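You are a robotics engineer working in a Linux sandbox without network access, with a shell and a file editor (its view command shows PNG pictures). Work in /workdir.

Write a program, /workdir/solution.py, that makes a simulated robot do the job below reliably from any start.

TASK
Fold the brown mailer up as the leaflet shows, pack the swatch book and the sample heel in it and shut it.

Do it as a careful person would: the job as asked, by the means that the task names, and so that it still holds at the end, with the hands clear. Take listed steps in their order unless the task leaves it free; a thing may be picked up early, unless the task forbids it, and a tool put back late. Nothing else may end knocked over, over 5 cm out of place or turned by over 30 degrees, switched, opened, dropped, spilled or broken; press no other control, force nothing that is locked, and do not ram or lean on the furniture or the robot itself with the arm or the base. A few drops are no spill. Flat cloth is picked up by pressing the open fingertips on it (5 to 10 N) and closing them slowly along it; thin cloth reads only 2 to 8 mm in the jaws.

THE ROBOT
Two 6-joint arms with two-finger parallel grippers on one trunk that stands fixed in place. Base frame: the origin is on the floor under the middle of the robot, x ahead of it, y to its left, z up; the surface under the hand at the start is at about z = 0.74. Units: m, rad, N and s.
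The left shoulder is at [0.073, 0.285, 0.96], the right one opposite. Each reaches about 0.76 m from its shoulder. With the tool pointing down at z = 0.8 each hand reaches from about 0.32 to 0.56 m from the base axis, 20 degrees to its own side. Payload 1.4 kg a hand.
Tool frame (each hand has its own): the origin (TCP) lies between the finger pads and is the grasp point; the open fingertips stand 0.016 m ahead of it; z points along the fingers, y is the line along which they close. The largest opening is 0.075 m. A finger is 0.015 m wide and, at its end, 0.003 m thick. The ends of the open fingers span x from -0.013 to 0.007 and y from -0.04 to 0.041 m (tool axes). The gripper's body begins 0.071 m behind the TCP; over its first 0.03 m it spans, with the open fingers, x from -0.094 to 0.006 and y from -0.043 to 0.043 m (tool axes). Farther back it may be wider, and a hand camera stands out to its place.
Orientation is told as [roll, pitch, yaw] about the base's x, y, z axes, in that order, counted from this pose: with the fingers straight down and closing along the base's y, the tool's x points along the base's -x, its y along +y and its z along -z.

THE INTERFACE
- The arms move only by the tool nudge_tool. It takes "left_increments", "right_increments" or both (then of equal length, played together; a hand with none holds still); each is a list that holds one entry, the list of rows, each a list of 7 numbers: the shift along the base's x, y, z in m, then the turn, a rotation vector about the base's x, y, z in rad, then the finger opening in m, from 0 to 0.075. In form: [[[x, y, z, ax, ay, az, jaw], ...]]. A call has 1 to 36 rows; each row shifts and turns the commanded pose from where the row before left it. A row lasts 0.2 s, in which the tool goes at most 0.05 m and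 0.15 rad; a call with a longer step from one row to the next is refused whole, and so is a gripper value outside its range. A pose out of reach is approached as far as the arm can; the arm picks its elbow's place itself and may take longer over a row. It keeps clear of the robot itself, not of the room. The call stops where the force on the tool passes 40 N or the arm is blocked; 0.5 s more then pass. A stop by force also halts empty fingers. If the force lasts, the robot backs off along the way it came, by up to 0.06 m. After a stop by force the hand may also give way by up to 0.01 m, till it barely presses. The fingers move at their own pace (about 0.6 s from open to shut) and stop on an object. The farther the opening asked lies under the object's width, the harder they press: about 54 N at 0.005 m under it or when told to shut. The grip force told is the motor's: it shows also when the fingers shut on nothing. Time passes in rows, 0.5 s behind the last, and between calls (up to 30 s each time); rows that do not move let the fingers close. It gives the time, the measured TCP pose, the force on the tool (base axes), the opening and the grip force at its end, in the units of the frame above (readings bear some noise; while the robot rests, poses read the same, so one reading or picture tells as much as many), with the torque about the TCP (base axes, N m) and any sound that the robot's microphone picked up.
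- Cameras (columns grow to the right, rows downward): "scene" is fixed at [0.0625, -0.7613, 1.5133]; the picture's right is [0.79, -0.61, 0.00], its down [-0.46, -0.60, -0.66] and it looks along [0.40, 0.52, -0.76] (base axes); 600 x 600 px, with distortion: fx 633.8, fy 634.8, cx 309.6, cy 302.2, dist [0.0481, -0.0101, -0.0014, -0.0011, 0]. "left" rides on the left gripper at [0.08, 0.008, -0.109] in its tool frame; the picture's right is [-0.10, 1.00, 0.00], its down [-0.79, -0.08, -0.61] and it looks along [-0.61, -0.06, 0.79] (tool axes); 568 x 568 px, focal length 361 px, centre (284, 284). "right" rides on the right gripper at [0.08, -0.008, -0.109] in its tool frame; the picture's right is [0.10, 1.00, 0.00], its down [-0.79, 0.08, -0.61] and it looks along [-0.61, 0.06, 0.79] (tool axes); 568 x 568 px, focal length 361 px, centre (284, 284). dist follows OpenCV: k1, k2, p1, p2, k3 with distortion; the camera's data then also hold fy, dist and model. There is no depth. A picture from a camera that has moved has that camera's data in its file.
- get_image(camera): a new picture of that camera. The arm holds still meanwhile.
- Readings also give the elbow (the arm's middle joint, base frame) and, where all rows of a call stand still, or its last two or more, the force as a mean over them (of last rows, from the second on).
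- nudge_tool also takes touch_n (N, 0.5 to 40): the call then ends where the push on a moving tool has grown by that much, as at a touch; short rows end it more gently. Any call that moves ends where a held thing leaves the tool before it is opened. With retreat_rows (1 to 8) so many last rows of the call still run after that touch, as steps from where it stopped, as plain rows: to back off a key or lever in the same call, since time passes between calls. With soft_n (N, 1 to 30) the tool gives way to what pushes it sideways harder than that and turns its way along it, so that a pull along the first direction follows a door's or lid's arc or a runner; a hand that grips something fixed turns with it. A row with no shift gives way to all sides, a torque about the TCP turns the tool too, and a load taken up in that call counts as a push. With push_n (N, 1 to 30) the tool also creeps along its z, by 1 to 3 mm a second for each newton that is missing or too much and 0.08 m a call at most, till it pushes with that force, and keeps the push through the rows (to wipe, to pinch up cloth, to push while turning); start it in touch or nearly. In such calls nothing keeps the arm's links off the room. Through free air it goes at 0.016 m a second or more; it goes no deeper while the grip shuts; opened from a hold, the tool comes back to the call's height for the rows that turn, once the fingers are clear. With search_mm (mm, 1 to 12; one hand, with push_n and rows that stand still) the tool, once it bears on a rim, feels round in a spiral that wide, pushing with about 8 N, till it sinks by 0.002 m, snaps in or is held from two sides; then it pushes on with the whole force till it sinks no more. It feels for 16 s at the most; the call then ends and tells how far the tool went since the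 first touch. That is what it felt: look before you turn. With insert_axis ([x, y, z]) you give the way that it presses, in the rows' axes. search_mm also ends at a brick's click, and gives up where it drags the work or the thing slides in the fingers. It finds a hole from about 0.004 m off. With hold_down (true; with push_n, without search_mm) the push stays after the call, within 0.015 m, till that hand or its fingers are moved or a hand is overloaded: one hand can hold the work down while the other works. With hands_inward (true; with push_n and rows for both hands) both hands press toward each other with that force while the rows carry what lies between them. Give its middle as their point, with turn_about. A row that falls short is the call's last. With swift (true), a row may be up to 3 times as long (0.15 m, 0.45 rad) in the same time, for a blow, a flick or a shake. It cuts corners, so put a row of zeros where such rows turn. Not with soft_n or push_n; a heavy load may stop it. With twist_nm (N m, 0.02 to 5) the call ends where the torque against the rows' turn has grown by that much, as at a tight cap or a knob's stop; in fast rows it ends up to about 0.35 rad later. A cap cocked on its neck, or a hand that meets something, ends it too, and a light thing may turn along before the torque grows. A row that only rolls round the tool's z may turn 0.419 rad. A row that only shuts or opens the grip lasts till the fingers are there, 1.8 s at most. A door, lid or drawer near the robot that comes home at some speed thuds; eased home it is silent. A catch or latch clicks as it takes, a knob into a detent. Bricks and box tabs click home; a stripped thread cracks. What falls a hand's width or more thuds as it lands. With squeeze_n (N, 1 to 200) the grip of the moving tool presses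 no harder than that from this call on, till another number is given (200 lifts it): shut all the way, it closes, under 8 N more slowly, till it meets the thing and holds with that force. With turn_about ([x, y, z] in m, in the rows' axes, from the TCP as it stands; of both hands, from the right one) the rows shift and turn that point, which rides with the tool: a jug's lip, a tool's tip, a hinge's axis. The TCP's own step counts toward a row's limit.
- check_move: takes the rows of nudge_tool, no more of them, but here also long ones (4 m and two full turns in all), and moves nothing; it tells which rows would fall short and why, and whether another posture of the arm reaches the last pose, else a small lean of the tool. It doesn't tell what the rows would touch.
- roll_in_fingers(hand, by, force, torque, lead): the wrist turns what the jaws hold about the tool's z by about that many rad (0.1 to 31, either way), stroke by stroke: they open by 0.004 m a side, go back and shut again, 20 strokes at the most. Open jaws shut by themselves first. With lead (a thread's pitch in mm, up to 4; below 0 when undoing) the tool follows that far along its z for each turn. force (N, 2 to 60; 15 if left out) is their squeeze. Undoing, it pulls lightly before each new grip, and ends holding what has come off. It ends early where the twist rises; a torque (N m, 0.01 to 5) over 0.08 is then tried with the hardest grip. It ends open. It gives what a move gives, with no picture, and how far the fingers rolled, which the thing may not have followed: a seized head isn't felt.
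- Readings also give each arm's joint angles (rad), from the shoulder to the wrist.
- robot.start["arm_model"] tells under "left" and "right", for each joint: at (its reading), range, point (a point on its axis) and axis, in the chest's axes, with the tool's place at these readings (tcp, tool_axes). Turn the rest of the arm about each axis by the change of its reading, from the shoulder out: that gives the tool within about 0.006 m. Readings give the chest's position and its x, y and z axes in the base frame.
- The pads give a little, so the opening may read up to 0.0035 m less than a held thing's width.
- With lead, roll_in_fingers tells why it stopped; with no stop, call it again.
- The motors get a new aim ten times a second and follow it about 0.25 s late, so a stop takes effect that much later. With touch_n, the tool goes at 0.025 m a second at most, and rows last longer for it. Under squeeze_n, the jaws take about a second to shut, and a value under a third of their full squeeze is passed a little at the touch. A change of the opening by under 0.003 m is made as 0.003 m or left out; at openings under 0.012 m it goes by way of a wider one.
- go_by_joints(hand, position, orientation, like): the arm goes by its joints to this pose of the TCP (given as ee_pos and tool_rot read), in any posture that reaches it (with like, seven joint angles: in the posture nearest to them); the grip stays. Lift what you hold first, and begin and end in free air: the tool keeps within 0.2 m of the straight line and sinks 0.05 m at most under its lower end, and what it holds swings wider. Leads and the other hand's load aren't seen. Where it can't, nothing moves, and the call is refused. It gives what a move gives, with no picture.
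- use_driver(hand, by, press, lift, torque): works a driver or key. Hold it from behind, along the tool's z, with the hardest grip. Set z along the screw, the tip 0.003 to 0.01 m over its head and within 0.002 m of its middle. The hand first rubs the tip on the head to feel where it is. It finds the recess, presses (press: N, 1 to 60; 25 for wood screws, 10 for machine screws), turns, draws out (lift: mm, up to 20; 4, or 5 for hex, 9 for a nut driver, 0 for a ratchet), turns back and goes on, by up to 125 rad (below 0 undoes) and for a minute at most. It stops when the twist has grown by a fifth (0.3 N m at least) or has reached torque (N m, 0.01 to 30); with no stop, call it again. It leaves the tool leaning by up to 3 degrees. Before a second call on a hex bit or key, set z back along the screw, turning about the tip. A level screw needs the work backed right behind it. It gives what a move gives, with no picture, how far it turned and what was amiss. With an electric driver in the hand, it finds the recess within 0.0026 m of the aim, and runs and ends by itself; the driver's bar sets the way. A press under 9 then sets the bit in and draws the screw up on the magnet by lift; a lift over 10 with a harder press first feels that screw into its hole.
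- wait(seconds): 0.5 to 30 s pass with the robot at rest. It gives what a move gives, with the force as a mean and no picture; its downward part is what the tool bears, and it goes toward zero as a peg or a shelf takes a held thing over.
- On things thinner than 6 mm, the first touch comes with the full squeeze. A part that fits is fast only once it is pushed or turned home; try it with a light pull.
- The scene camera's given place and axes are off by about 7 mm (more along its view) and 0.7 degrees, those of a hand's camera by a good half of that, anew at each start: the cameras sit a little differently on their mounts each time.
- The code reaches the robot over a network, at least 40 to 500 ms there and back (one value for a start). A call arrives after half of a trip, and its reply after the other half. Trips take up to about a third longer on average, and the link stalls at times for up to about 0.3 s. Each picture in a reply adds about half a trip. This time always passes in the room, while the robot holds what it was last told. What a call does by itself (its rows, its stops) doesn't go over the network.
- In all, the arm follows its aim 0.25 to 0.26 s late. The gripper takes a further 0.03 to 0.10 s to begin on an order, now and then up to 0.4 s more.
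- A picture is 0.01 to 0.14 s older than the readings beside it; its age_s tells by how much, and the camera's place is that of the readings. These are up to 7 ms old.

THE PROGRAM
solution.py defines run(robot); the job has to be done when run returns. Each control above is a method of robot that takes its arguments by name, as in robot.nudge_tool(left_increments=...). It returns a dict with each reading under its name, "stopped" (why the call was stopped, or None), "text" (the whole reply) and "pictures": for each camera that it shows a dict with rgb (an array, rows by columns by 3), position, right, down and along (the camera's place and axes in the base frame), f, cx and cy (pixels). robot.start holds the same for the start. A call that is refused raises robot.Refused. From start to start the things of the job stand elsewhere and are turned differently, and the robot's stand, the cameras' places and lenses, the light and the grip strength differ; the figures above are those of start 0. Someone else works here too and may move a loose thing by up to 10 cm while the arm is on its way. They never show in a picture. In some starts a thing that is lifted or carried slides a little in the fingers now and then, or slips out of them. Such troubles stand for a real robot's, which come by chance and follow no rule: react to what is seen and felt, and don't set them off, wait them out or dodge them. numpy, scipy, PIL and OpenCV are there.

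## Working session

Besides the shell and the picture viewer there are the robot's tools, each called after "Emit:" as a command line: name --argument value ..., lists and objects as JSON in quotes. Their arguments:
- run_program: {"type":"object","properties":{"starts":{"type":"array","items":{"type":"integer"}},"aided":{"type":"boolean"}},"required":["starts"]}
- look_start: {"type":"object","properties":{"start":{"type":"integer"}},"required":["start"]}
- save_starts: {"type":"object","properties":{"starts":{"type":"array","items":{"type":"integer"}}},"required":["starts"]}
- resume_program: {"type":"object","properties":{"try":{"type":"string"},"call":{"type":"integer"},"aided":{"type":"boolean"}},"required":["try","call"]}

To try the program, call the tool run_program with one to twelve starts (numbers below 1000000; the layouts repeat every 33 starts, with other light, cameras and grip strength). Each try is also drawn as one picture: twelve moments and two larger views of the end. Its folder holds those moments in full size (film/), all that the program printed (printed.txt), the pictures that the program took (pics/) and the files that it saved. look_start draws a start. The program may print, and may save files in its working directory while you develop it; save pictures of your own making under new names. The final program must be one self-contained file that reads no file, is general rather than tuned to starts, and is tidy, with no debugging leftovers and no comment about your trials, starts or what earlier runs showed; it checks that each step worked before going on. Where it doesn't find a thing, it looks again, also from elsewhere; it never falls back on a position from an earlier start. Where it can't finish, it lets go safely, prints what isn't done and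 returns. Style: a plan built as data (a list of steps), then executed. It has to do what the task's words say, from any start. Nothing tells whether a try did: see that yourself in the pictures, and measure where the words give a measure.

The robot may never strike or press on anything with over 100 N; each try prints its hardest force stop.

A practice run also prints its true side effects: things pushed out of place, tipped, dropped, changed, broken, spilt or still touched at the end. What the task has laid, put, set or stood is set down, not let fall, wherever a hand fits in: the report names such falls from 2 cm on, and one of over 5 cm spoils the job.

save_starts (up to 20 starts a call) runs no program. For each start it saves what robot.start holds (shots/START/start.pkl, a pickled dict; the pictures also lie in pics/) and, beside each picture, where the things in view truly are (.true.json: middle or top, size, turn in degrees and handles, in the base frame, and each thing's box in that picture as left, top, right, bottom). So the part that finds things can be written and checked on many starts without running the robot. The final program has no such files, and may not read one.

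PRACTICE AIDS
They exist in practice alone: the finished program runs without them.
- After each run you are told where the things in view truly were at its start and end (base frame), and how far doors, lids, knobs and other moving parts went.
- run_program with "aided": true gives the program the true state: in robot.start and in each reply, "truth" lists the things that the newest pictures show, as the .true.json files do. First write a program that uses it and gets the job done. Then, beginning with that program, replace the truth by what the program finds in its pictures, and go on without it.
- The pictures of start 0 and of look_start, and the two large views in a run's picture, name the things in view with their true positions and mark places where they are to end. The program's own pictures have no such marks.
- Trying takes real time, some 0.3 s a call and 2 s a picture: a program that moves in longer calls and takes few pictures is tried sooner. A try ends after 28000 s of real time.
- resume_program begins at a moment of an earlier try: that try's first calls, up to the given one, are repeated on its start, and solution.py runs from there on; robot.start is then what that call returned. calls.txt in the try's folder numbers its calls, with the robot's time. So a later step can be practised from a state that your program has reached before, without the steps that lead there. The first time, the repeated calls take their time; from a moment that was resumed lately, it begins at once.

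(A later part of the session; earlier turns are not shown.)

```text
truly, at the end (base frame, m): brown mailer right wall top middle [0.422, -0.113, 0.804], turned to 90.5 degrees (shut 90.0, open 0.0); brown mailer left wall top middle [0.428, 0.088, 0.804], turned to 90.9 degrees (shut 90.0, open 0.0); brown mailer right outer wall middle [0.421, -0.116, 0.773], turned to 89.6 degrees (shut 90.0, open 0.0); brown mailer right lid wing middle [0.422, -0.105, 0.779], turned to 89.1 degrees (shut 90.0, open 0.0); brown mailer left outer wall middle [0.428, 0.091, 0.773], turned to 89.6 degrees (shut 90.0, open 0.0); brown mailer left lid wing middle [0.428, 0.08, 0.779], turned to 89.1 degrees (shut 90.0, open 0.0); brown mailer left inner wall middle [0.428, 0.084, 0.773], turned to 88.5 degrees (shut 90.0, open 0.0); brown mailer lid middle [0.425, -0.013, 0.802], turned to 90.9 degrees (shut 90.0, open 0.0); brown mailer front wall middle [0.36, -0.01, 0.773], turned to 89.2 degrees (shut 90.0, open 0.0); brown mailer tuck flap middle [0.363, -0.011, 0.772], turned to 88.7 degrees (shut 90.0, open 0.0); brown mailer back wall middle [0.488, -0.015, 0.773], turned to 91.2 degrees (shut 90.0, open 0.0); orange t-shirt middle [0.638, 0.279, 0.775], its own corners (two of the hem, then the upper outer ends) [[0.624, 0.388, 0.742], [0.652, 0.283, 0.742], [0.495, 0.329, 0.756], [0.693, 0.362, 0.741]], the middle of its top edge [0.603, 0.175, 0.743], 13% lying open; red reject tray middle [0.63, 0.505, 0.755], turned -90.0 degrees
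truly, parts that move: brown mailer left front ear turns from 90 (shut) to 0 (open) degrees: -0 at the start, -3.9 to 157.8 on the way, 89.6 at the end; brown mailer left wall top turns from 90 (shut) to 0 (open) degrees: 0 at the start, 0 to 98.3 on the way, 90.9 at the end; brown mailer front wall turns from 90 (shut) to 0 (open) degrees: 0 at the start, 0 to 136.6 on the way, 89.2 at the end; brown mailer left outer wall turns from 90 (shut) to 0 (open) degrees: 0 at the start, 0 to 90.4 on the way, 89.6 at the end; brown mailer left inner wall turns from 90 (shut) to 0 (open) degrees: 0 at the start, 0 to 109.6 on the way, 88.5 at the end; brown mailer right inner wall turns from 90 (shut) to 0 (open) degrees: 0 at the start, 0 to 108.2 on the way, 88.8 at the end; brown mailer right wall top turns from 90 (shut) to 0 (open) degrees: 0 at the start, 0 to 99.9 on the way, 90.5 at the end; brown mailer left back ear turns from 90 (shut) to 0 (open) degrees: 0 at the start, -68.8 to 148.2 on the way, 89.6 at the end
  STOP stopped in row 15 (right hand): the force on the tool passed its limit at 40 N (the readings are from after the stop); the commanded pose is now the measured one
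  TROUBLE stopped in row 15 (right hand): the force on the tool passed its limit at 40 N (the readings are from after the stop); the commanded pose is now the measured on
  MISS 3 slide the blank within reach of both hands
DONE
END #568 back=91 flap=89 front=89 lbe=90 lfe=90 li=88 lo=90 lt=91 lw=89 lid=91 rbe=90 rfe=90 ri=89 ro=90 rt=90 rw=89

start 6: the program ran to its end; ended at 1271 s after 639 calls; force stops 1, the hardest at 40 N; side effects: none; picture: runs/100_start6/film.png
truly, at the start (base frame, m): brown mailer middle [0.482, -0.099, 0.741], turned -117.0 degrees; swatch book middle [0.365, 0.239, 0.748], turned 158.0 degrees; brown mailer inside top [0.486, -0.1, 0.743], turned -117.0 degrees; sample heel middle [0.418, -0.46, 0.748], turned -4.0 degrees; brown mailer front wall middle [0.398, -0.055, 0.741], turned to 0.0 degrees (shut 90.0, open 0.0); brown mailer right front ear middle [0.34, -0.169, 0.741], turned to -0.0 degrees (shut 90.0, open 0.0); brown mailer right inner wall middle [0.388, -0.28, 0.741], turned to 0.0 degrees (shut 90.0, open 0.0); brown mailer right wall top middle [0.404, -0.249, 0.741], turned to 0.0 degrees (shut 90.0, open 0.0); brown mailer left front ear middle [0.458, 0.059, 0.741], turned to -0.0 degrees (shut 90.0, open 0.0); brown mailer right outer wall middle [0.42, -0.218, 0.741], turned to 0.0 degrees (shut 90.0, open 0.0); brown mailer right back ear middle [0.507, -0.256, 0.741], turned to 0.0 degrees (shut 90.0, open 0.0); brown mailer left outer wall middle [0.545, 0.021, 0.741], turned to 0.0 degrees (shut 90.0, open 0.0); brown mailer left wall top middle [0.561, 0.052, 0.741], turned to 0.0 degrees (shut 90.0, open 0.0); brown mailer left inner wall middle [0.576, 0.083, 0.741], turned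 to 0.0 degrees (shut 90.0, open 0.0); brown mailer back wall middle [0.567, -0.143, 0.741], turned to -0.0 degrees (shut 90.0, open 0.0); brown mailer right lid wing middle [0.599, -0.289, 0.741], turned to 0.0 degrees (shut 90.0, open 0.0)
truly, at the end (base frame, m): brown mailer middle [0.453, -0.015, 0.741], turned -59.0 degrees; swatch book middle [0.429, 0.026, 0.751], turned -155.0 degrees; brown mailer inside top [0.456, -0.013, 0.743], turned -59.0 degrees; sample heel middle [0.461, -0.039, 0.751], turned 23.0 degrees; brown mailer tuck flap middle [0.405, -0.044, 0.87], turned to 72.8 degrees (shut 90.0, open 0.0); brown mailer left lid wing middle [0.404, 0.064, 0.828], turned to 88.0 degrees (shut 90.0, open 0.0); brown mailer right lid wing middle [0.5, -0.095, 0.828], turned to 88.0 degrees (shut 90.0, open 0.0); brown mailer left wall top middle [0.401, 0.071, 0.804], turned to 91.6 degrees (shut 90.0, open 0.0); brown mailer right wall top middle [0.505, -0.1, 0.804], turned to 90.9 degrees (shut 90.0, open 0.0); brown mailer left outer wall middle [0.399, 0.074, 0.773], turned to 89.6 degrees (shut 90.0, open 0.0); brown mailer lid middle [0.466, -0.007, 0.845], turned to 48.9 degrees (shut 90.0, open 0.0); brown mailer right outer wall middle [0.506, -0.103, 0.773], turned to 89.6 degrees (shut 90.0, open 0.0); brown mailer right inner wall middle [0.503, -0.097, 0.773], turned to 88.4 degrees (shut 90.0, open 0.0); brown mailer front wall middle [0.398, -0.048, 0.773], turned to 89.5 degrees (shut 90.0, open 0.0); brown mailer right back ear middle [0.534, -0.082, 0.771], turned to 89.6 degrees (shut 90.0, open 0.0); brown mailer back wall middle [0.507, 0.018, 0.773], turned to 91.0 degrees (shut 90.0, open 0.0)
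truly, parts that move: brown mailer front wall turns from 90 (shut) to 0 (open) degrees: 0 at the start, 0 to 136.7 on the way, 89.5 at the end; brown mailer right front ear turns from 90 (shut) to 0 (open) degrees: -0 at the start, -4.1 to 156.6 on the way, 89.6 at the end; brown mailer right inner wall turns from 90 (shut) to 0 (open) degrees: 0 at the start, 0 to 108.3 on the way, 88.4 at the end; brown mailer right wall top turns from 90 (shut) to 0 (open) degrees: 0 at the start, 0 to 98.9 on the way, 90.9 at the end; brown mailer left front ear turns from 90 (shut) to 0 (open) degrees: -0 at the start, -4.1 to 154.2 on the way, 89.6 at the end; brown mailer right outer wall turns from 90 (shut) to 0 (open) degrees: 0 at the start, 0 to 90.4 on the way, 89.6 at the end; brown mailer right back ear turns from 90 (shut) to 0 (open) degrees: 0 at the start, -67.6 to 150.9 on the way, 89.6 at the end; brown mailer left outer wall turns from 90 (shut) to 0 (open) degrees: 0 at the start, -0.1 to 90.4 on the way, 89.6 at the end
  STOP stopped in row 14 (right hand): the force on the tool passed its limit at 40 N (the readings are from after the stop); the commanded pose is now the measured one
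  TROUBLE stopped in row 14 (right hand): the force on the tool passed its limit at 40 N (the readings are from after the stop); the commanded pose is now the measured on
  MISS 3 slide the blank within reach of both hands
  MISS 26 tuck the wings and the flap in
  MISS 26 tuck the wings and the flap in
  MISS 26 tuck the wings and the flap in
  MISS 26 tuck the wings and the flap in
  MISS 26 tuck the wings and the flap in
  MISS 26 tuck the wings and the flap in
FAILED tuck the wings and the flap in it didn't come out right
END #639 back=91 flap=73 front=90 lbe=90 lfe=90 li=88 lo=90 lt=92 lw=88 lid=49 rbe=90 rfe=90 ri=88 ro=90 rt=91 rw=88

start 8: the program ran to its end; ended at 1270 s after 594 calls; force stops 2, the hardest at 44 N; side effects: none; picture: runs/100_start8/film.png
truly, at the start (base frame, m): brown mailer middle [0.318, -0.123, 0.741], turned -89.0 degrees; swatch book middle [0.394, 0.267, 0.748], turned -61.0 degrees; brown mailer inside top [0.322, -0.123, 0.743], turned -89.0 degrees; sample heel middle [0.375, -0.467, 0.748], turned -10.0 degrees; brown mailer right outer wall middle [0.322, -0.258, 0.741], turned to 0.0 degrees (shut 90.0, open 0.0); brown mailer right wall top middle [0.323, -0.292, 0.741], turned to 0.0 degrees (shut 90.0, open 0.0); brown mailer right front ear middle [0.227, -0.254, 0.741], turned to -0.0 degrees (shut 90.0, open 0.0); brown mailer right inner wall middle [0.324, -0.327, 0.741], turned to 0.0 degrees (shut 90.0, open 0.0); brown mailer right back ear middle [0.416, -0.249, 0.741], turned to 0.0 degrees (shut 90.0, open 0.0); brown mailer front wall middle [0.223, -0.125, 0.741], turned to 0.0 degrees (shut 90.0, open 0.0); brown mailer back wall middle [0.414, -0.12, 0.741], turned to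 -0.0 degrees (shut 90.0, open 0.0); brown mailer right lid wing middle [0.512, -0.233, 0.741], turned to 0.0 degrees (shut 90.0, open 0.0); orange t-shirt middle [0.633, 0.393, 0.784], its own corners (two of the hem, then the upper outer ends) [[0.625, 0.487, 0.744], [0.652, 0.383, 0.742], [0.504, 0.474, 0.752], [0.692, 0.462, 0.741]], the middle of its top edge [0.601, 0.283, 0.744], 12% lying open; brown mailer left inner wall middle [0.313, 0.081, 0.741], turned to 0.0 degrees (shut 90.0, open 0.0); brown mailer lid middle [0.508, -0.118, 0.741], turned to -0.0 degrees (shut 90.0, open 0.0); brown mailer left front ear middle [0.221, 0.003, 0.741], turned to -0.0 degrees (shut 90.0, open 0.0)
truly, at the end (base frame, m): brown mailer middle [0.457, 0.002, 0.741], turned -90.0 degrees; swatch book middle [0.396, 0.395, 0.748], turned 19.0 degrees; brown mailer inside top [0.461, 0.002, 0.743], turned -90.0 degrees; sample heel middle [0.375, -0.467, 0.748], turned -10.0 degrees; brown mailer left lid wing middle [0.521, 0.118, 0.868], turned to -0.6 degrees (shut 90.0, open 0.0); brown mailer right lid wing middle [0.527, -0.112, 0.868], turned to -10.1 degrees (shut 90.0, open 0.0); brown mailer left wall top middle [0.456, 0.103, 0.804], turned to 91.9 degrees (shut 90.0, open 0.0); brown mailer right wall top middle [0.458, -0.098, 0.804], turned to 92.4 degrees (shut 90.0, open 0.0); brown mailer left outer wall middle [0.456, 0.106, 0.773], turned to 89.6 degrees (shut 90.0, open 0.0); brown mailer left inner wall middle [0.456, 0.099, 0.773], turned to 87.4 degrees (shut 90.0, open 0.0); brown mailer right outer wall middle [0.458, -0.101, 0.773], turned to 89.6 degrees (shut 90.0, open 0.0); brown mailer tuck flap middle [0.523, 0.003, 0.957], turned to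 1.0 degrees (shut 90.0, open 0.0); brown mailer right inner wall middle [0.458, -0.094, 0.773], turned to 87.0 degrees (shut 90.0, open 0.0); brown mailer left back ear middle [0.492, 0.103, 0.772], turned to 89.6 degrees (shut 90.0, open 0.0); brown mailer right back ear middle [0.493, -0.097, 0.772], turned to 89.6 degrees (shut 90.0, open 0.0); brown mailer lid middle [0.522, 0.003, 0.867], turned to -0.3 degrees (shut 90.0, open 0.0)
truly, parts that move: brown mailer right outer wall turns from 90 (shut) to 0 (open) degrees: 0 at the start, 0 to 90.4 on the way, 89.6 at the end; brown mailer right wall top turns from 90 (shut) to 0 (open) degrees: 0 at the start, 0 to 99.2 on the way, 92.4 at the end; brown mailer right front ear turns from 90 (shut) to 0 (open) degrees: -0 at the start, -3.3 to 159.2 on the way, 89.6 at the end; brown mailer right inner wall turns from 90 (shut) to 0 (open) degrees: 0 at the start, 0 to 108.6 on the way, 87 at the end; brown mailer right back ear turns from 90 (shut) to 0 (open) degrees: 0 at the start, -68.9 to 147.7 on the way, 89.6 at the end; brown mailer front wall turns from 90 (shut) to 0 (open) degrees: 0 at the start, 0 to 136.2 on the way, 89 at the end; brown mailer back wall turns from 90 (shut) to 0 (open) degrees: -0 at the start, -0.5 to 159.3 on the way, 89.6 at the end; brown mailer right lid wing turns from 90 (shut) to 0 (open) degrees: 0 at the start, -37.6 to 54.6 on the way, -10.1 at the end
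  TROUBLE something holds a hand back
  MISS 7 turn the mailer square to the robot
  STOP stopped in row 1 (right hand): the force on the tool passed its limit at 44 N (the readings are from after the stop); the commanded pose is now the measured one
  TROUBLE stopped in row 1 (right hand): the force on the tool passed its limit at 44 N (the readings are from after the stop); the commanded pose is now the measured one
  MISS 19 roll the right side wall over
  STOP stopped in row 5 (right hand): the held thing left the tool; the commanded pose is now the measured one
  TROUBLE the side wall's tabs haven't clicked home
  MISS 19 roll the right side wall over
  STOP stopped in row 2 (right hand): the force on the tool passed its limit at 40 N (the readings are from after the stop); the commanded pose is now the measured one
  TROUBLE stopped in row 2 (right hand): the force on the tool passed its limit at 40 N (the readings are from after the stop); the commanded pose is now the measured one
  MISS 19 roll the right side wall over
  STOP stopped in row 5 (right hand): the held thing left the tool; the commanded pose is now the measured one
  TROUBLE the side wall's tabs haven't clicked home
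  MISS 19 roll the right side wall over
  STOP stopped in row 4 (right hand): the held thing left the tool; the commanded pose is now the measured one
  TROUBLE the side wall's tabs haven't clicked home
  MISS 19 roll the right side wall over
  TROUBLE the side wall's tabs haven't clicked home
  MISS 19 roll the right side wall over
FAILED roll the right side wall over the side wall's tabs haven't clicked home
END #594 back=90 front=89 lbe=90 lfe=90 li=87 lo=90 lt=92 rbe=90 rfe=90 ri=87 ro=90 rt=92 rw=-10

start 10: the program ran to its end; ended at 1095 s after 560 calls; force stops 0; side effects: none; picture: runs/100_start10/film.png
truly, at the start (base frame, m): brown mailer middle [0.451, -0.124, 0.741], turned -53.0 degrees; swatch book middle [0.407, 0.247, 0.748], turned -86.0 degrees; brown mailer inside top [0.455, -0.122, 0.743], turned -53.0 degrees; sample heel middle [0.388, -0.466, 0.748], turned -10.0 degrees; brown mailer left inner wall middle [0.33, 0.04, 0.741], turned to 0.0 degrees (shut 90.0, open 0.0); brown mailer left wall top middle [0.35, 0.012, 0.741], turned to 0.0 degrees (shut 90.0, open 0.0); brown mailer left outer wall middle [0.371, -0.016, 0.741], turned to 0.0 degrees (shut 90.0, open 0.0); brown mailer left front ear middle [0.299, -0.077, 0.741], turned to -0.0 degrees (shut 90.0, open 0.0); brown mailer front wall middle [0.375, -0.181, 0.741], turned to 0.0 degrees (shut 90.0, open 0.0); brown mailer right front ear middle [0.453, -0.284, 0.741], turned to -0.0 degrees (shut 90.0, open 0.0); brown mailer left back ear middle [0.45, 0.035, 0.741], turned to 0.0 degrees (shut 90.0, open 0.0); brown mailer right outer wall middle [0.532, -0.232, 0.741], turned to 0.0 degrees (shut 90.0, open 0.0); brown mailer right wall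 top middle [0.553, -0.26, 0.741], turned to 0.0 degrees (shut 90.0, open 0.0); brown mailer left lid wing middle [0.535, 0.082, 0.741], turned to 0.0 degrees (shut 90.0, open 0.0); brown mailer right inner wall middle [0.573, -0.288, 0.741], turned to 0.0 degrees (shut 90.0, open 0.0); brown mailer back wall middle [0.528, -0.067, 0.741], turned to -0.0 degrees (shut 90.0, open 0.0)
truly, at the end (base frame, m): brown mailer right wall top middle [0.429, -0.106, 0.804], turned to 91.6 degrees (shut 90.0, open 0.0); brown mailer left wall top middle [0.428, 0.095, 0.804], turned to 91.7 degrees (shut 90.0, open 0.0); brown mailer right outer wall middle [0.429, -0.109, 0.773], turned to 89.6 degrees (shut 90.0, open 0.0); brown mailer right lid wing middle [0.429, -0.098, 0.779], turned to 89.1 degrees (shut 90.0, open 0.0); brown mailer left outer wall middle [0.428, 0.098, 0.773], turned to 89.6 degrees (shut 90.0, open 0.0); brown mailer left lid wing middle [0.428, 0.087, 0.779], turned to 89.1 degrees (shut 90.0, open 0.0); brown mailer left inner wall middle [0.428, 0.091, 0.773], turned to 87.7 degrees (shut 90.0, open 0.0); brown mailer lid middle [0.429, -0.005, 0.802], turned to 90.9 degrees (shut 90.0, open 0.0); brown mailer front wall middle [0.364, -0.006, 0.773], turned to 89.2 degrees (shut 90.0, open 0.0); brown mailer tuck flap middle [0.367, -0.006, 0.772], turned to 88.7 degrees (shut 90.0, open 0.0); brown mailer back wall middle [0.492, -0.005, 0.773], turned to 91.2 degrees (shut 90.0, open 0.0); orange t-shirt middle [0.683, 0.393, 0.784], its own corners (two of the hem, then the upper outer ends) [[0.675, 0.487, 0.744], [0.702, 0.383, 0.742], [0.554, 0.474, 0.752], [0.742, 0.462, 0.741]], the middle of its top edge [0.651, 0.283, 0.744], 12%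 lying open
truly, parts that move: brown mailer left inner wall turns from 90 (shut) to 0 (open) degrees: 0 at the start, 0 to 107.6 on the way, 87.7 at the end; brown mailer left wall top turns from 90 (shut) to 0 (open) degrees: 0 at the start, 0 to 97.7 on the way, 91.7 at the end; brown mailer left outer wall turns from 90 (shut) to 0 (open) degrees: 0 at the start, -0.1 to 90.5 on the way, 89.6 at the end; brown mailer left front ear turns from 90 (shut) to 0 (open) degrees: -0 at the start, -2.5 to 159.4 on the way, 89.6 at the end; brown mailer front wall turns from 90 (shut) to 0 (open) degrees: 0 at the start, 0 to 135.7 on the way, 89.2 at the end; brown mailer right front ear turns from 90 (shut) to 0 (open) degrees: -0 at the start, -2.5 to 165.2 on the way, 89.6 at the end; brown mailer left back ear turns from 90 (shut) to 0 (open) degrees: 0 at the start, -50.8 to 139.8 on the way, 89.6 at the end; brown mailer right outer wall turns from 90 (shut) to 0 (open) degrees: 0 at the start, 0 to 90.4 on the way, 89.6 at the end
  MISS 4 pry the right lid wing up
  STOP stopped in row 5 (left hand): the held thing left the tool; the commanded pose is now the measured one
  STOP stopped in row 5 (right hand): the held thing left the tool; the commanded pose is now the measured one
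  STOP stopped in row 3 (right hand): the held thing left the tool; the commanded pose is now the measured one
DONE
END #560 back=91 flap=89 front=89 lbe=90 lfe=90 li=88 lo=90 lt=92 lw=89 lid=91 rbe=90 rfe=90 ri=88 ro=90 rt=92 rw=89

start 11: the program ran to its end; ended at 1194 s after 571 calls; force stops 0; side effects: none; picture: runs/100_start11/film.png
truly, at the start (base frame, m): brown mailer middle [0.355, -0.085, 0.741], turned -84.0 degrees; swatch book middle [0.464, 0.266, 0.748], turned -115.0 degrees; brown mailer inside top [0.359, -0.085, 0.743], turned -84.0 degrees; sample heel middle [0.395, -0.447, 0.748], turned -8.0 degrees; brown mailer right outer wall middle [0.37, -0.219, 0.741], turned to 0.0 degrees (shut 90.0, open 0.0); brown mailer right front ear middle [0.276, -0.223, 0.741], turned to 0.0 degrees (shut 90.0, open 0.0); brown mailer right wall top middle [0.374, -0.254, 0.741], turned to 0.0 degrees (shut 90.0, open 0.0); brown mailer right inner wall middle [0.378, -0.288, 0.741], turned to 0.0 degrees (shut 90.0, open 0.0); brown mailer right back ear middle [0.463, -0.203, 0.741], turned to 0.0 degrees (shut 90.0, open 0.0); brown mailer front wall middle [0.261, -0.095, 0.741], turned to 0.0 degrees (shut 90.0, open 0.0); brown mailer back wall middle [0.45, -0.075, 0.741], turned to -0.0 degrees (shut 90.0, open 0.0); brown mailer right lid wing middle [0.558, -0.179, 0.741], turned to 0.0 degrees (shut 90.0, open 0.0); brown mailer lid middle [0.544, -0.064, 0.741], turned to -0.0 degrees (shut 90.0, open 0.0); brown mailer left front ear middle [0.248, 0.033, 0.741], turned to -0.0 degrees (shut 90.0, open 0.0); brown mailer left outer wall middle [0.341, 0.049, 0.741], turned to 0.0 degrees (shut 90.0, open 0.0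); brown mailer left back ear middle [0.435, 0.053, 0.741], turned to 0.0 degrees (shut 90.0, open 0.0)
truly, at the end (base frame, m): brown mailer right wall top middle [0.408, -0.103, 0.804], turned to 91.5 degrees (shut 90.0, open 0.0); brown mailer left wall top middle [0.411, 0.097, 0.804], turned to 90.6 degrees (shut 90.0, open 0.0); brown mailer right outer wall middle [0.408, -0.106, 0.773], turned to 89.6 degrees (shut 90.0, open 0.0); brown mailer right lid wing middle [0.408, -0.095, 0.779], turned to 89.1 degrees (shut 90.0, open 0.0); brown mailer right inner wall middle [0.408, -0.099, 0.773], turned to 87.8 degrees (shut 90.0, open 0.0); brown mailer left outer wall middle [0.411, 0.101, 0.773], turned to 89.6 degrees (shut 90.0, open 0.0); brown mailer left lid wing middle [0.411, 0.09, 0.779], turned to 89.1 degrees (shut 90.0, open 0.0); brown mailer left inner wall middle [0.411, 0.094, 0.773], turned to 88.7 degrees (shut 90.0, open 0.0); brown mailer lid middle [0.41, -0.003, 0.802], turned to 90.9 degrees (shut 90.0, open 0.0); brown mailer front wall middle [0.345, -0.002, 0.773], turned to 89.2 degrees (shut 90.0, open 0.0); brown mailer tuck flap middle [0.348, -0.002, 0.772], turned to 88.7 degrees (shut 90.0, open 0.0); brown mailer back wall middle [0.473, -0.004, 0.773], turned to 91.2 degrees (shut 90.0, open 0.0); orange t-shirt middle [0.683, 0.393, 0.784], its own corners (two of the hem, then the upper outer ends) [[0.675, 0.487, 0.744], [0.702, 0.383, 0.742], [0.554, 0.474, 0.752], [0.742, 0.462, 0.741]], the middle of its top edge [0.651, 0.283, 0.744], 12% lying open
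truly, parts that move: brown mailer right outer wall turns from 90 (shut) to 0 (open) degrees: 0 at the start, 0 to 90.4 on the way, 89.6 at the end; brown mailer right front ear turns from 90 (shut) to 0 (open) degrees: 0 at the start, -5.3 to 160 on the way, 89.6 at the end; brown mailer right wall top turns from 90 (shut) to 0 (open) degrees: 0 at the start, 0 to 98.3 on the way, 91.5 at the end; brown mailer right inner wall turns from 90 (shut) to 0 (open) degrees: 0 at the start, 0 to 99 on the way, 87.8 at the end; brown mailer right back ear turns from 90 (shut) to 0 (open) degrees: 0 at the start, -68.6 to 149.3 on the way, 89.6 at the end; brown mailer front wall turns from 90 (shut) to 0 (open) degrees: 0 at the start, 0 to 137.4 on the way, 89.2 at the end; brown mailer back wall turns from 90 (shut) to 0 (open) degrees: -0 at the start, -0.6 to 159.1 on the way, 91.2 at the end; brown mailer right lid wing turns from 90 (shut) to 0 (open) degrees: 0 at the start, -39.7 to 147.9 on the way, 89.1 at the end
  MISS 4 pry the right lid wing up
  STOP stopped in row 5 (left hand): the held thing left the tool; the commanded pose is now the measured one
  STOP stopped in row 5 (right hand): the held thing left the tool; the commanded pose is now the measured one
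DONE
END #571 back=91 flap=89 front=89 lbe=90 lfe=90 li=89 lo=90 lt=91 lw=89 lid=91 rbe=90 rfe=90 ri=88 ro=90 rt=92 rw=89

start 12: the program ran to its end; ended at 1062 s after 516 calls; force stops 2, the hardest at 46 N; side effects: none; picture: runs/100_start12/film.png
truly, at the start (base frame, m): brown mailer middle [0.44, -0.153, 0.741], turned -116.0 degrees; swatch book middle [0.452, 0.189, 0.748], turned -80.0 degrees; brown mailer inside top [0.444, -0.154, 0.743], turned -116.0 degrees; sample heel middle [0.429, -0.513, 0.748], turned 5.0 degrees; brown mailer right front ear middle [0.3, -0.228, 0.741], turned to -0.0 degrees (shut 90.0, open 0.0); brown mailer right outer wall middle [0.382, -0.275, 0.741], turned to 0.0 degrees (shut 90.0, open 0.0); brown mailer right wall top middle [0.367, -0.306, 0.741], turned to 0.0 degrees (shut 90.0, open 0.0); brown mailer right inner wall middle [0.352, -0.337, 0.741], turned to 0.0 degrees (shut 90.0, open 0.0); brown mailer front wall middle [0.355, -0.112, 0.741], turned to 0.0 degrees (shut 90.0, open 0.0); brown mailer right back ear middle [0.47, -0.309, 0.741], turned to 0.0 degrees (shut 90.0, open 0.0); brown mailer back wall middle [0.527, -0.194, 0.741], turned to -0.0 degrees (shut 90.0, open 0.0); brown mailer right lid wing middle [0.563, -0.339, 0.741], turned to 0.0 degrees (shut 90.0, open 0.0); brown mailer left front ear middle [0.411, 0.004, 0.741], turned to -0.0 degrees (shut 90.0, open 0.0); brown mailer left outer wall middle [0.499, -0.031, 0.741], turned to 0.0 degrees (shut 90.0, open 0.0); brown mailer lid middle [0.611, -0.234, 0.741], turned to 0.0 degrees (shut 90.0, open 0.0); brown mailer left back ear middle [0.581, -0.077, 0.741], turned to 0.0 degrees (shut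 90.0, open 0.0)
truly, at the end (base frame, m): brown mailer middle [0.47, 0.002, 0.741], turned -91.0 degrees; swatch book middle [0.434, 0.328, 0.748], turned 20.0 degrees; brown mailer inside top [0.474, 0.002, 0.743], turned -91.0 degrees; sample heel middle [0.429, -0.513, 0.748], turned 5.0 degrees; brown mailer right lid wing middle [0.525, -0.112, 0.868], turned to 22.5 degrees (shut 90.0, open 0.0); brown mailer left lid wing middle [0.537, 0.117, 0.868], turned to 0.0 degrees (shut 90.0, open 0.0); brown mailer left wall top middle [0.471, 0.102, 0.804], turned to 93.7 degrees (shut 90.0, open 0.0); brown mailer right front ear middle [0.433, -0.098, 0.773], turned to 89.4 degrees (shut 90.0, open 0.0); brown mailer right inner wall middle [0.468, -0.202, 0.742], turned to 0.1 degrees (shut 90.0, open 0.0); brown mailer left outer wall middle [0.471, 0.106, 0.773], turned to 89.6 degrees (shut 90.0, open 0.0); brown mailer left inner wall middle [0.471, 0.099, 0.773], turned to 85.7 degrees (shut 90.0, open 0.0); brown mailer right wall top middle [0.468, -0.168, 0.742], turned to 0.1 degrees (shut 90.0, open 0.0); brown mailer left back ear middle [0.507, 0.102, 0.772], turned to 89.6 degrees (shut 90.0, open 0.0); brown mailer right outer wall middle [0.469, -0.133, 0.742], turned to 0.5 degrees (shut 90.0, open 0.0); brown mailer right back ear middle [0.505, -0.098, 0.772], turned to 90.5 degrees (shut 90.0, open 0.0); brown mailer tuck flap middle [0.535, 0.002, 0.957], turned to 0.4 degrees (shut 90.0, open 0.0)
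truly, parts that move: brown mailer right front ear turns from 90 (shut) to 0 (open) degrees: -0 at the start, -5.8 to 156.3 on the way, 89.4 at the end; brown mailer right outer wall turns from 90 (shut) to 0 (open) degrees: 0 at the start, -0.2 to 2.6 on the way, 0.5 at the end; brown mailer right wall top turns from 90 (shut) to 0 (open) degrees: 0 at the start, 0 to 0.2 on the way, 0.1 at the end; brown mailer right inner wall turns from 90 (shut) to 0 (open) degrees: 0 at the start, 0 to 0.1 on the way, 0.1 at the end; brown mailer front wall turns from 90 (shut) to 0 (open) degrees: 0 at the start, 0 to 137.6 on the way, 87.9 at the end; brown mailer right back ear turns from 90 (shut) to 0 (open) degrees: 0 at the start, -61.5 to 154.5 on the way, 90.5 at the end; brown mailer back wall turns from 90 (shut) to 0 (open) degrees: -0 at the start, -0.4 to 157.1 on the way, 89 at the end; brown mailer right lid wing turns from 90 (shut) to 0 (open) degrees: 0 at the start, 0 to 57.2 on the way, 22.5 at the end
eft hand): the held thing left the tool; the commanded pose is now the measured one
  STOP stopped in row 4 (left hand): the held thing left the tool; the commanded pose is now the measured one
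  STOP stopped in row 4 (left hand): the held thing left the tool; the commanded pose is now the measured one
  STOP stopped in row 4 (left hand): the held thing left the tool; the commanded pose is now the measured one
  TROUBLE stopped in row 4 (left hand): the held thing left the tool; the commanded pose is now the measured one
  MISS 16 roll the left side wall over
  STOP stopped in row 9 (left hand): the held thing left the tool; the commanded pose is now the measured one
  STOP stopped in row 5 (left hand): the held thing left the tool; the commanded pose is now the measured one
  STOP stopped in row 2 (left hand): the force on the tool passed its limit at 46 N (the readings are from after the stop); the commanded pose is now the measured one
  TROUBLE stopped in row 2 (left hand): the force on the tool passed its limit at 46 N (the readings are from after the stop); the commanded pose is now the measured one
  MISS 16 roll the left side wall over
  STOP stopped in row 5 (left hand): the held thing left the tool; the commanded pose is now the measured one
  TROUBLE the side wall's tabs haven't clicked home
  MISS 16 roll the left side wall over
  STOP stopped in row 5 (left hand): the held thing left the tool; the commanded pose is now the measured one
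  TROUBLE the side wall's tabs haven't clicked home
  MISS 16 roll the left side wall over
  STOP stopped in row 4 (left hand): the held thing left the tool; the commanded pose is now the measured one
  TROUBLE the side wall's tabs haven't clicked home
  MISS 16 roll the left side wall over
  STOP stopped in row 4 (left hand): the held thing left the tool; the commanded pose is now the measured one
  STOP stopped in row 2 (left hand): the force on the tool passed its limit at 40 N (the readings are from after the stop); the commanded pose is now the measured one
  TROUBLE stopped in row 2 (left hand): the force on the tool passed its limit at 40 N (the readings are from after the stop); the commanded pose is now the measured one
  MISS 16 roll the left side wall over
FAILED roll the left side wall over stopped in row 2 (left hand): the force on the tool passed its limit at 40 N (the readings are from after the stop); the commanded pos
END #516 back=89 front=88 lbe=90 lfe=90 li=86 lo=90 lt=94 rbe=90 rfe=89 rw=22
```

```bash
cd /workdir; cat src/p6.py
```

```text
# ------------------------------------------------------------------------------------- folding
# A crease springs back to about 0.57 of the angle it was bent to, so all are bent well past it.

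def pry_up(job, hand, u, hinge, length, rise):
    """Pushes on a flat side panel's edge and lifts it by rise, so that it stays a little raised."""
    def edge(angle, push=0, lift=0, out=0, height=0):
        slope = max(angle / 2, angle - 22)
        tip = (u, hinge + length * cos(angle) + 3 + out, length * sin(angle) + height)
        return hand.key(tip, attitude(95), (0, -push * cos(slope), lift - push * sin(slope)))

    def braced(*braces):
        return [job.hold.key(job.holder, brace=brace) for brace in braces]

    hand.swing(edge(0, out=20, height=80), edge(0, out=20, height=25))
    hand.move(edge(0, out=20), edge(0, 0, -2.5, out=20), step=8)
    job.body.move({hand.arm: [edge(0, 0, -2.5), edge(0, 12, -2.5)], job.holder.arm: braced(0, 5)}, step=5)
    for angle, push in ((20, 12), (30, 11), (38, 10), (45, 10), (52, 10), (58, 10)):
        hand.move(edge(angle, push, 1), step=3, hold=0)
        if hand.tip()[2] > rise or hand.tip()[1] < hinge + 15:
            break
    job.body.wait(1.5)
    job.body.move({hand.arm: [edge(35, out=2), edge(20, out=24), edge(20, out=24, height=50)],
                   job.holder.arm: braced(0)}, hold=0)


def under_lid(hand, angle, force=0, w=80):
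    return hand.push(on_panel("back", (204, w, -5), back=angle), attitude(18, 22, -6), force)


def on_wing(hand, slant, jaw=0, force=0, offset=ZERO, **angles):
    """The key that holds the lid's wing; a front angle tilts all else up from the front wall."""
    frames = panel_frames(ZERO, angles)
    (tilt, pivot), (turn, shift) = frames["front"], frames["left_wing"]
    tip = turn @ (198, 128, CARD / 2) + shift - pivot
    directions = np.array([(sin(slant), -cos(slant), 0), -X]) @ turn.T
    return hand.key(tip @ tilt + offset, directions @ tilt, force * frames["lid"][0][:, 2] @ tilt, jaw)


def break_crease(job, hand, wall, most, rest, force):
    """Takes the raised wing as a handle and swings the card up about a wall's crease."""
    def at(angle, jaw=0, force=0, offset=ZERO, **angles):
        slant, wing = blend(angle, ((0, -20, 38), (80, -39, 25)))
        return on_wing(hand, slant, jaw, force, offset, **{wall: angle, "left_wing": wing, **angles})

    wing = max(job.angles[hand.arm.name + "_wing"], 20)
    outside = np.array([0, 40 * cos(wing - 20), 3 + 40 * sin(wing - 20)])
    high, low, *way_in = [at(0, 45, 0, offset, left_wing=max(wing, 38))
                          for offset in (outside + 85 * Z, outside + 22 * Z, outside, 3 * Z)]
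    hand.swing(high, low)
    hand.move(*way_in, step=8)
    hand.move(at(0, 15), at(0), hold=3, squeeze_n=200)
    check_pinched(hand, "lid wing")
    hand.move(*[at(angle, 0, force, lid=6) for angle in np.linspace(10, most, 8)], step=16, hold=8)
    hand.move(*map(at, np.linspace(most - 10, rest, 4)), step=25)
    hand.move(at(rest, 30), hold=2)
    hand.leave(at(rest, 30))
    change_hold(job, None)


def fold_front(job, hand):
    def at(u, z, forward=0, up=0, w=48):
        return hand.key((u, w, z), attitude(48, -8, 70), (forward, 0, up))

    hand.swing(at(-135, 90, w=130), at(-142, 35, w=70))
    hand.move(at(-143, 8))
    hand.move(at(-129, 6, 2, 0.5), at(-119, 22, 4, 1), at(-102, 37, 5, 1), at(-69, 44, 6), at(-46, 40, 5, -3),
              at(-35, 32, 4.7, -5.2), hold=8)
    hand.move(at(-46, 40, 1), at(-65, 44), at(-95, 44), at(-105, 100, w=100), step=20, hold=0)


# The back wall's angle, the finger's spot on it or the lid, the finger's attitude and its force.
BACK_SWEEP = ((45, 208, 76, (18, 16, -6), 2), (65, 204, 72, (18, 8, -6), 2), (85, 199, 70, (18, 5, -6), 2),
              (100, 192, 70, (20, 8, -8), 2.3), (114, 184, 72, (22, 12, -5), 2.5), (128, 164, 70, (30, 12, 12), 3),
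              (136, 136, 62, (42, 0, 45), 5), (140, 111, 52, (52, -12, 80), 8), (146, 110, 52, (52, -12, 80), 12))


def fold_back(job, hand):
    def keys(rows, share):
        return [hand.push(on_panel("back", (u, w, -3.5), back=angle), attitude(*way), share * force)
                for angle, u, w, way, force in rows]

    below = job.angles["back"] - 12
    hand.swing(under_lid(hand, below + 25, w=230), under_lid(hand, below, w=190))
    hand.move(under_lid(hand, below), *keys(BACK_SWEEP, 1), step=14)
    for _ in range(3):
        hand.move(*keys(BACK_SWEEP[-1:], 1), hold=24)
    hand.move(*keys(BACK_SWEEP[-2:2:-1], 0.3), under_lid(hand, 80), under_lid(hand, 78, w=200), step=15, hold=0)


# The ear's angle and the finger's attitude there.
EAR_ATTITUDES = {"front": ((0, 52, 0, 85), (60, 50, 12, 80), (110, 45, 18, 45), (150, 42, 14, 10)),
                 "back": ((-30, 35, 2, 0), (60, 37, 35, 0), (150, 37, 44, 0))}


def fold_ear(job, hand, wall):
    def behind(angle, force=0, gap=3.5):
        ear = f"left_{wall}_ear"
        spot = (81 if wall == "back" else -81, 137, -gap)
        contact = on_panel(ear, spot, **{wall: 85, ear: angle})
        return hand.push(contact, attitude(*blend(angle, EAR_ATTITUDES[wall])), force)

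    if wall == "front":
        hand.enter(behind(0, gap=43), 90)
        hand.move(hand.arm.backed(behind(0, gap=43), 8), behind(0, gap=20), step=15)
    else:
        way_round = [hand.key(tip, attitude(35, 12)) for tip in ((125, 215, 70), (135, 165, 30), (135, 130, 17))]
        hand.swing(way_round[0])
        hand.move(*way_round[1:], behind(-30, gap=13), behind(-30, 2.5), behind(-15, 2.5), step=15)
    hand.move(*[behind(angle, 2.3) for angle in (0, 15, 30, 45, 60, 81, 102, 123, 146)])
    job.body.wait(6)
    hand.leave(behind(125), behind(100), behind(80, gap=10), distance=90)


def on_flap(hand, flap=0, jaw=0, lid=0, back=90):
    tip, _ = on_panel("flap", (273, 64, CARD / 2), back=back, lid=lid, flap=flap)
    return hand.key(tip, attitude(22, 0, 90, max(back - 90 + lid + flap, 0)), jaw=jaw)


def pinch_flap(job, hand):
    angles = {name: job.angles[name] for name in ("back", "lid", "flap")}
    hand.enter(on_flap(hand, jaw=60, **angles))
    hand.move(on_flap(hand, jaw=60, **angles), step=20)
    hand.move(on_flap(hand, jaw=15, **angles), on_flap(hand, **angles), hold=3)
    check_pinched(hand, "tuck flap")


def right_back_wall(job, hand):
    """Sets the back wall upright, with the lid as a handle."""
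    pinch_flap(job, hand)
    hand.move(on_flap(hand, back=92, lid=5), hold=4)
    hand.move(on_flap(hand, back=88), hold=3)
    hand.move(on_flap(hand, back=88, jaw=40), hold=2)
    hand.leave(on_flap(hand, back=88, jaw=40))


def bend_wing_back(job, hand):
    """Gets the lid's wing out of the side wall's way."""
    def before(angle, force=0, gap=4, w=126):
        contact = on_panel("left_wing", (184, w, CARD + gap), back=90 - force, lid=-2 * force, left_wing=angle)
        return hand.push(contact, attitude(35, 42), -force)

    start = job.angles[hand.arm.name + "_wing"]
    hand.enter(before(start, gap=20))
    hand.move(before(start, gap=20), before(min(start, 0), 2), before(-25, 3), before(-55, 3.5), hold=10)
    hand.leave(before(-25), before(0, gap=15))


# The angles of the two creases at the wall's top, the finger's spot on the inner wall, and the
# forces on the outer and inner walls. Pushing close to the creases makes the outer one give first.
ROLL_SWEEP = ((0, 26, 12, 0, 2), (12, 40, 12, 0, 7), (20, 50, 12, 0, 10), (40, 55, 13, 0, 11), (65, 55, 14, 1, 10),
              (75, 55, 20, 2, 6))


def roll_side_wall(job, hand):
    """Raises the outer wall, rolls the inner one over the ears and presses its tabs home."""
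    def on_inner(outer, top, inner, along, gap):
        return on_panel("left_inner", (-15, 173 + along, -gap), left_outer=outer, left_top=top, left_inner=inner)

    def raising(angle, force=2.5):
        jaw, slope, yaw = blend(angle, ((0, 0, 33, 0), (20, 0, 33, 7), (90, 40, 28, 33)))
        tip, way = on_inner(angle, 0, 26, 40, 3.5)
        directions = attitude(slope, yaw)
        return hand.key(tip + np.cross(*directions) * jaw / 2, directions, jaw=jaw, loads=[(tip, force * way)])

    def rolling(top, inner, along, outer_force, inner_force, outer=90, gap=0.5):
        first, first_way = on_panel("left_outer", (-15, 151, -gap), left_outer=outer)
        second, second_way = on_inner(outer, top, inner, along, gap)
        first[1] = max(first[1], second[1] + 0.5 * (second[2] - first[2]))
        pointing = cos(35) * unit(np.cross(X, second - first)) + sin(35) * X
        key = hand.span([(first, outer_force * first_way), (second, inner_force * second_way)], pointing, -X)
        return {hand.arm: [key], job.holder.arm: [job.hold.key(job.holder, brace=-0.5 * inner_force * second_way[1])]}

    def astride(u, z, jaw, force=0, pull=0, lean=46):
        tip, directions = np.array([u, min(106 - jaw / 2, 100), z]), attitude(90 - lean, 90, 90)
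        return hand.key(tip, directions, jaw=jaw, loads=[(tip - 80 * directions[0], -force * Z), (tip, pull * Y)])

    if job.angles[hand.arm.name + "_top"] + job.angles[hand.arm.name + "_inner"] > 65:
        [key] = rolling(55, 55, 13, 0, 0, min(job.angles[hand.arm.name + "_outer"], 90), 14)[hand.arm]
        hand.enter(key)
        hand.move(key)
    else:
        hand.swing(hand.key((-15, 275, 90), attitude(40)), hand.key((-15, 262, 25), attitude(35)))
        hand.move(hand.key((-15, 247, 5), attitude(33)), hand.key((-15, 217, 5), attitude(33)), raising(0, 1))
        hand.move(*map(raising, range(15, 91, 15)))
        for further in (0, 7, 14):
            for row in np.add(ROLL_SWEEP[:3], (0, 0, further, 0, 0)):
                job.body.move(rolling(*row), step=10, hold=2)
            if hand.tip()[1] < 103:
                break
    for row in ROLL_SWEEP[3:]:
        job.body.move(rolling(*row), step=10, hold=2)
    job.body.heard = ""
    hand.move(astride(-5, 42, 36, 2, lean=35), astride(32, 30, 44, 1), astride(36, 12, 44, 2), step=6)
    hand.move(*[astride(36, 12, jaw, 1) for jaw in (38, 32, 26, 20, 14)], hold=0)
    # The palm presses the wall down, while an outward pull keeps the tabs over their slots.
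    for forces in ((20, 5), (23, 8), (26, 3), (28, 10)):
        hand.move(astride(36, 12, 14), astride(36, 12, 0), hold=6)
        hand.move(astride(36, 12, 0, *forces), step=8, hold=4)
        hand.move(astride(36, 12, 12.5, *forces), hold=6)
        if "click" in job.body.heard:
            job.clicked.add(hand.arm.name)
            break
    hand.move(astride(28, 14, 14), astride(28, 24, 30), astride(-30, 95, 30), step=15, hold=0)
    hand.swing(hand.key((-60, 230, 150), attitude(70, 30), jaw=30))
    if hand.arm.name not in job.clicked:
        raise Trouble("the side wall's tabs haven't clicked home")


# ------------------------------------------------------------------------- packing and shutting

def pack(job, thing, v):
    if not best_grasp(job, thing, [30]):
        set_aside(job, thing)
    hand, _ = pick_up(job, thing, [30])
    name, side = hand.arm.name, hand.arm.side

    def over(v):
        return job.hand(name, (*placed((0, v, 0), job.pose)[:2], job.pose[2]))

    hand.move(grasp(over(side * 240), 15, u=-45), step=25)
    job.look()
    hand.move(grasp(over(side * 190), 85, u=-45), grasp(over(v), 85, u=-20), grasp(over(v), 75), step=25)
    check_held(hand, thing)
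    hand.move(grasp(over(v), 28), step=15, hold=0)
    hand.move(grasp(over(v), 2), step=8, hold=2)
    jaw = open_a_little(hand, grasp(over(v), 2)).jaw
    hand.move(grasp(over(v), 33, jaw, u=-8), grasp(over(v), 105, jaw, u=-30), step=20)
    find(job, thing, [mailer_view(job, hand.arm)])
    watch(job, name)


def packed(job, thing, v):
    u, v, _ = placed(thing.outline(-10), job.places[thing] - job.pose * (1, 1, 0)).dot(heading(job.pose[2])).T
    return np.all(np.abs(u) < 62) and np.all(np.abs(v) < 96)


def fold_flap(job, hand):
    """Pinches the tuck flap at the top of the upright lid and twists it over."""
    pinch_flap(job, hand)
    hand.move(*[on_flap(hand, angle) for angle in np.linspace(job.angles["flap"], 90, 7)],
              on_flap(hand, 102, lid=-10), step=30, hold=20)
    hand.move(on_flap(hand, 80), on_flap(hand, 58), step=30)
    hand.move(on_flap(hand, 58, 30), hold=2)
    hand.leave(on_flap(hand, 58, 30), distance=90)


def crease_wing(job, hand):
    """Twists the wing forward, since a push on it would rather bend the lid."""
    def pinch(angle, jaw=0, lid=0):
        return on_wing(hand, -35, jaw, back=90, lid=lid, left_wing=angle)

    start, lid = np.clip(job.angles[hand.arm.name + "_wing"], 5, 40), job.angles["back"] + job.angles["lid"] - 90
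    hand.enter(pinch(start, 50, lid))
    hand.move(pinch(start, 50, lid), step=20)
    hand.move(pinch(start, 15, lid), pinch(start, 0, lid), hold=3)
    check_pinched(hand, "lid wing")
    hand.move(*map(pinch, np.linspace(start + 15, 100, 7)), step=30, hold=8)
    hand.move(pinch(80), pinch(60), step=30)
    hand.move(pinch(60, 30), hold=2)
    hand.leave(pinch(60, 30))


def fold_wing(job, hand):
    def behind(angle, force=0, gap=3.5):
        bend = force * cos(angle)
        contact = on_panel("left_wing", (183, 132, -gap), back=90 + 0.3 * bend, lid=2 * bend, left_wing=angle)
        return hand.push(contact, attitude(30, 16 + angle / 40), force)

    if job.angles[hand.arm.name + "_wing"] < 45:
        crease_wing(job, hand)
    hand.enter(behind(30, gap=20))
    hand.move(behind(30, gap=20), behind(45, gap=8), step=20, hold=0)
    hand.follow(*[behind(angle, 2.5) for angle in (60, 80, 100, 125, 149)])
    job.body.wait(6)
    hand.leave(behind(125), behind(100), behind(80, gap=10), distance=90)
    watch(job, hand.arm.name)
    return [job.view_from(hand.arm, 130, (job.pose[0] - 30, 50, 390), hand.place((64, 65, 100)))]


def draw_near(job, grip):
    change_hold(job, grip)
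    change_hold(job, None)
    job.look()


def is_near(job, grip):
    return apart(job.pose, (grip.x, job.pose[1], 0)) < 25


class Backstop(namedtuple("Backstop", "arm")):
    """A finger on the table behind the back wall."""

    WAY = ((70, 190, 90), (88, 130, 45), (88, 25, 25), (77, 25, 8), (77, 25, 2))

    def take(self, job):
        hand = approach(job, self.arm, lambda hand: hand.key(self.WAY[0], attitude(33)), 60)
        keys = [hand.key(tip, attitude(33)) for tip in self.WAY]
        hand.move(*keys[:3], step=25, hold=0)
        hand.move(*keys[3:], hand.key(self.WAY[-1], attitude(33), -8 * Z), step=10)
        return hand

    def release(self, hand):
        hand.leave(*[hand.key(tip, attitude(33)) for tip in reversed(self.WAY)])


# The lid's and the flap's angles, the fingers' forces on them, the finger's spot on the flap and
# how far the lid bends away from the other finger.
TUCK_SWEEP = ((0, 57, 0, 1.5, 46, 10), (8, 63, 0, 2, 46, 10), (14, 75, 0, 2.8, 45, 8), (18, 90, 0, 3.5, 44, 6),
              (24, 103, 1, 4.2, 42, 3), (32, 112, 2, 4.6, 41, 2.5), (42, 115, 2.2, 4.6, 40, 2.5),
              (52, 115, 2.2, 4.6, 39, 2.5), (61, 114, 2.2, 4.8, 36, 2.5), (69, 112, 2.2, 5, 32, 2.5))


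def tuck_lid(job, hand):
    """With one finger on the lid and one on the flap, swings the lid down and steers the flap inside."""
    def astride(lid, flap, lid_force, flap_force, along, lid_gap, flap_gap=2):
        angles, pointing = dict(back=90, lid=lid, flap=flap), attitude(28, min(0.15 * lid, 9))[0]
        first, first_way = on_panel("lid", (np.interp(flap, (60, 110), (233, 224)), 45, -lid_gap), **angles)
        second, second_way = on_panel("flap", (251.5 + along, 45, -flap_gap), **angles)
        skew = Y * ((second - first) @ pointing) / pointing[1] / 2
        loads = [(first + skew, lid_force * first_way), (second - skew, flap_force * second_way)]
        return hand.span(loads, pointing, first_way + second_way)

    lid, flap = np.clip(job.angles["lid"], 0, 45), np.clip(job.angles["flap"] - 5, 55, 80)
    hand.enter(astride(lid, flap, 0, 0, 44, 10, 9), 90)
    hand.move(astride(lid, flap, 0, 0, 44, 10, 9), step=15)
    hand.follow(*[astride(*np.maximum(row, (lid - 8, flap, 0, 0, 0, 0))) for row in TUCK_SWEEP])
    hand.move(astride(73, 103, 3, 0, 24, 2.5, 9), astride(76, 100, 3, 0, 20, 2.5, 20), step=8, hold=2)
    hand.leave(astride(70, 90, 0, 0, 5, 20, 25), astride(55, 90, 0, 0, 5, 20, 25), distance=90)


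def press_lid(job, hand):
    def on_lid(angle, force=0, gap=0.5):
        return hand.push(on_panel("lid", (227, 0, -gap), back=90, lid=angle), attitude(73), force)

    start = min(job.angles["lid"], 75)
    hand.swing(on_lid(start, gap=70), on_lid(start, gap=30))
    hand.move(on_lid(start, gap=5), on_lid(77, 3), on_lid(84, 4), on_lid(90, 5), on_lid(90, 9), step=8)
    job.body.wait(5)
    hand.move(on_lid(90), on_lid(85, gap=80), hold=0)
```

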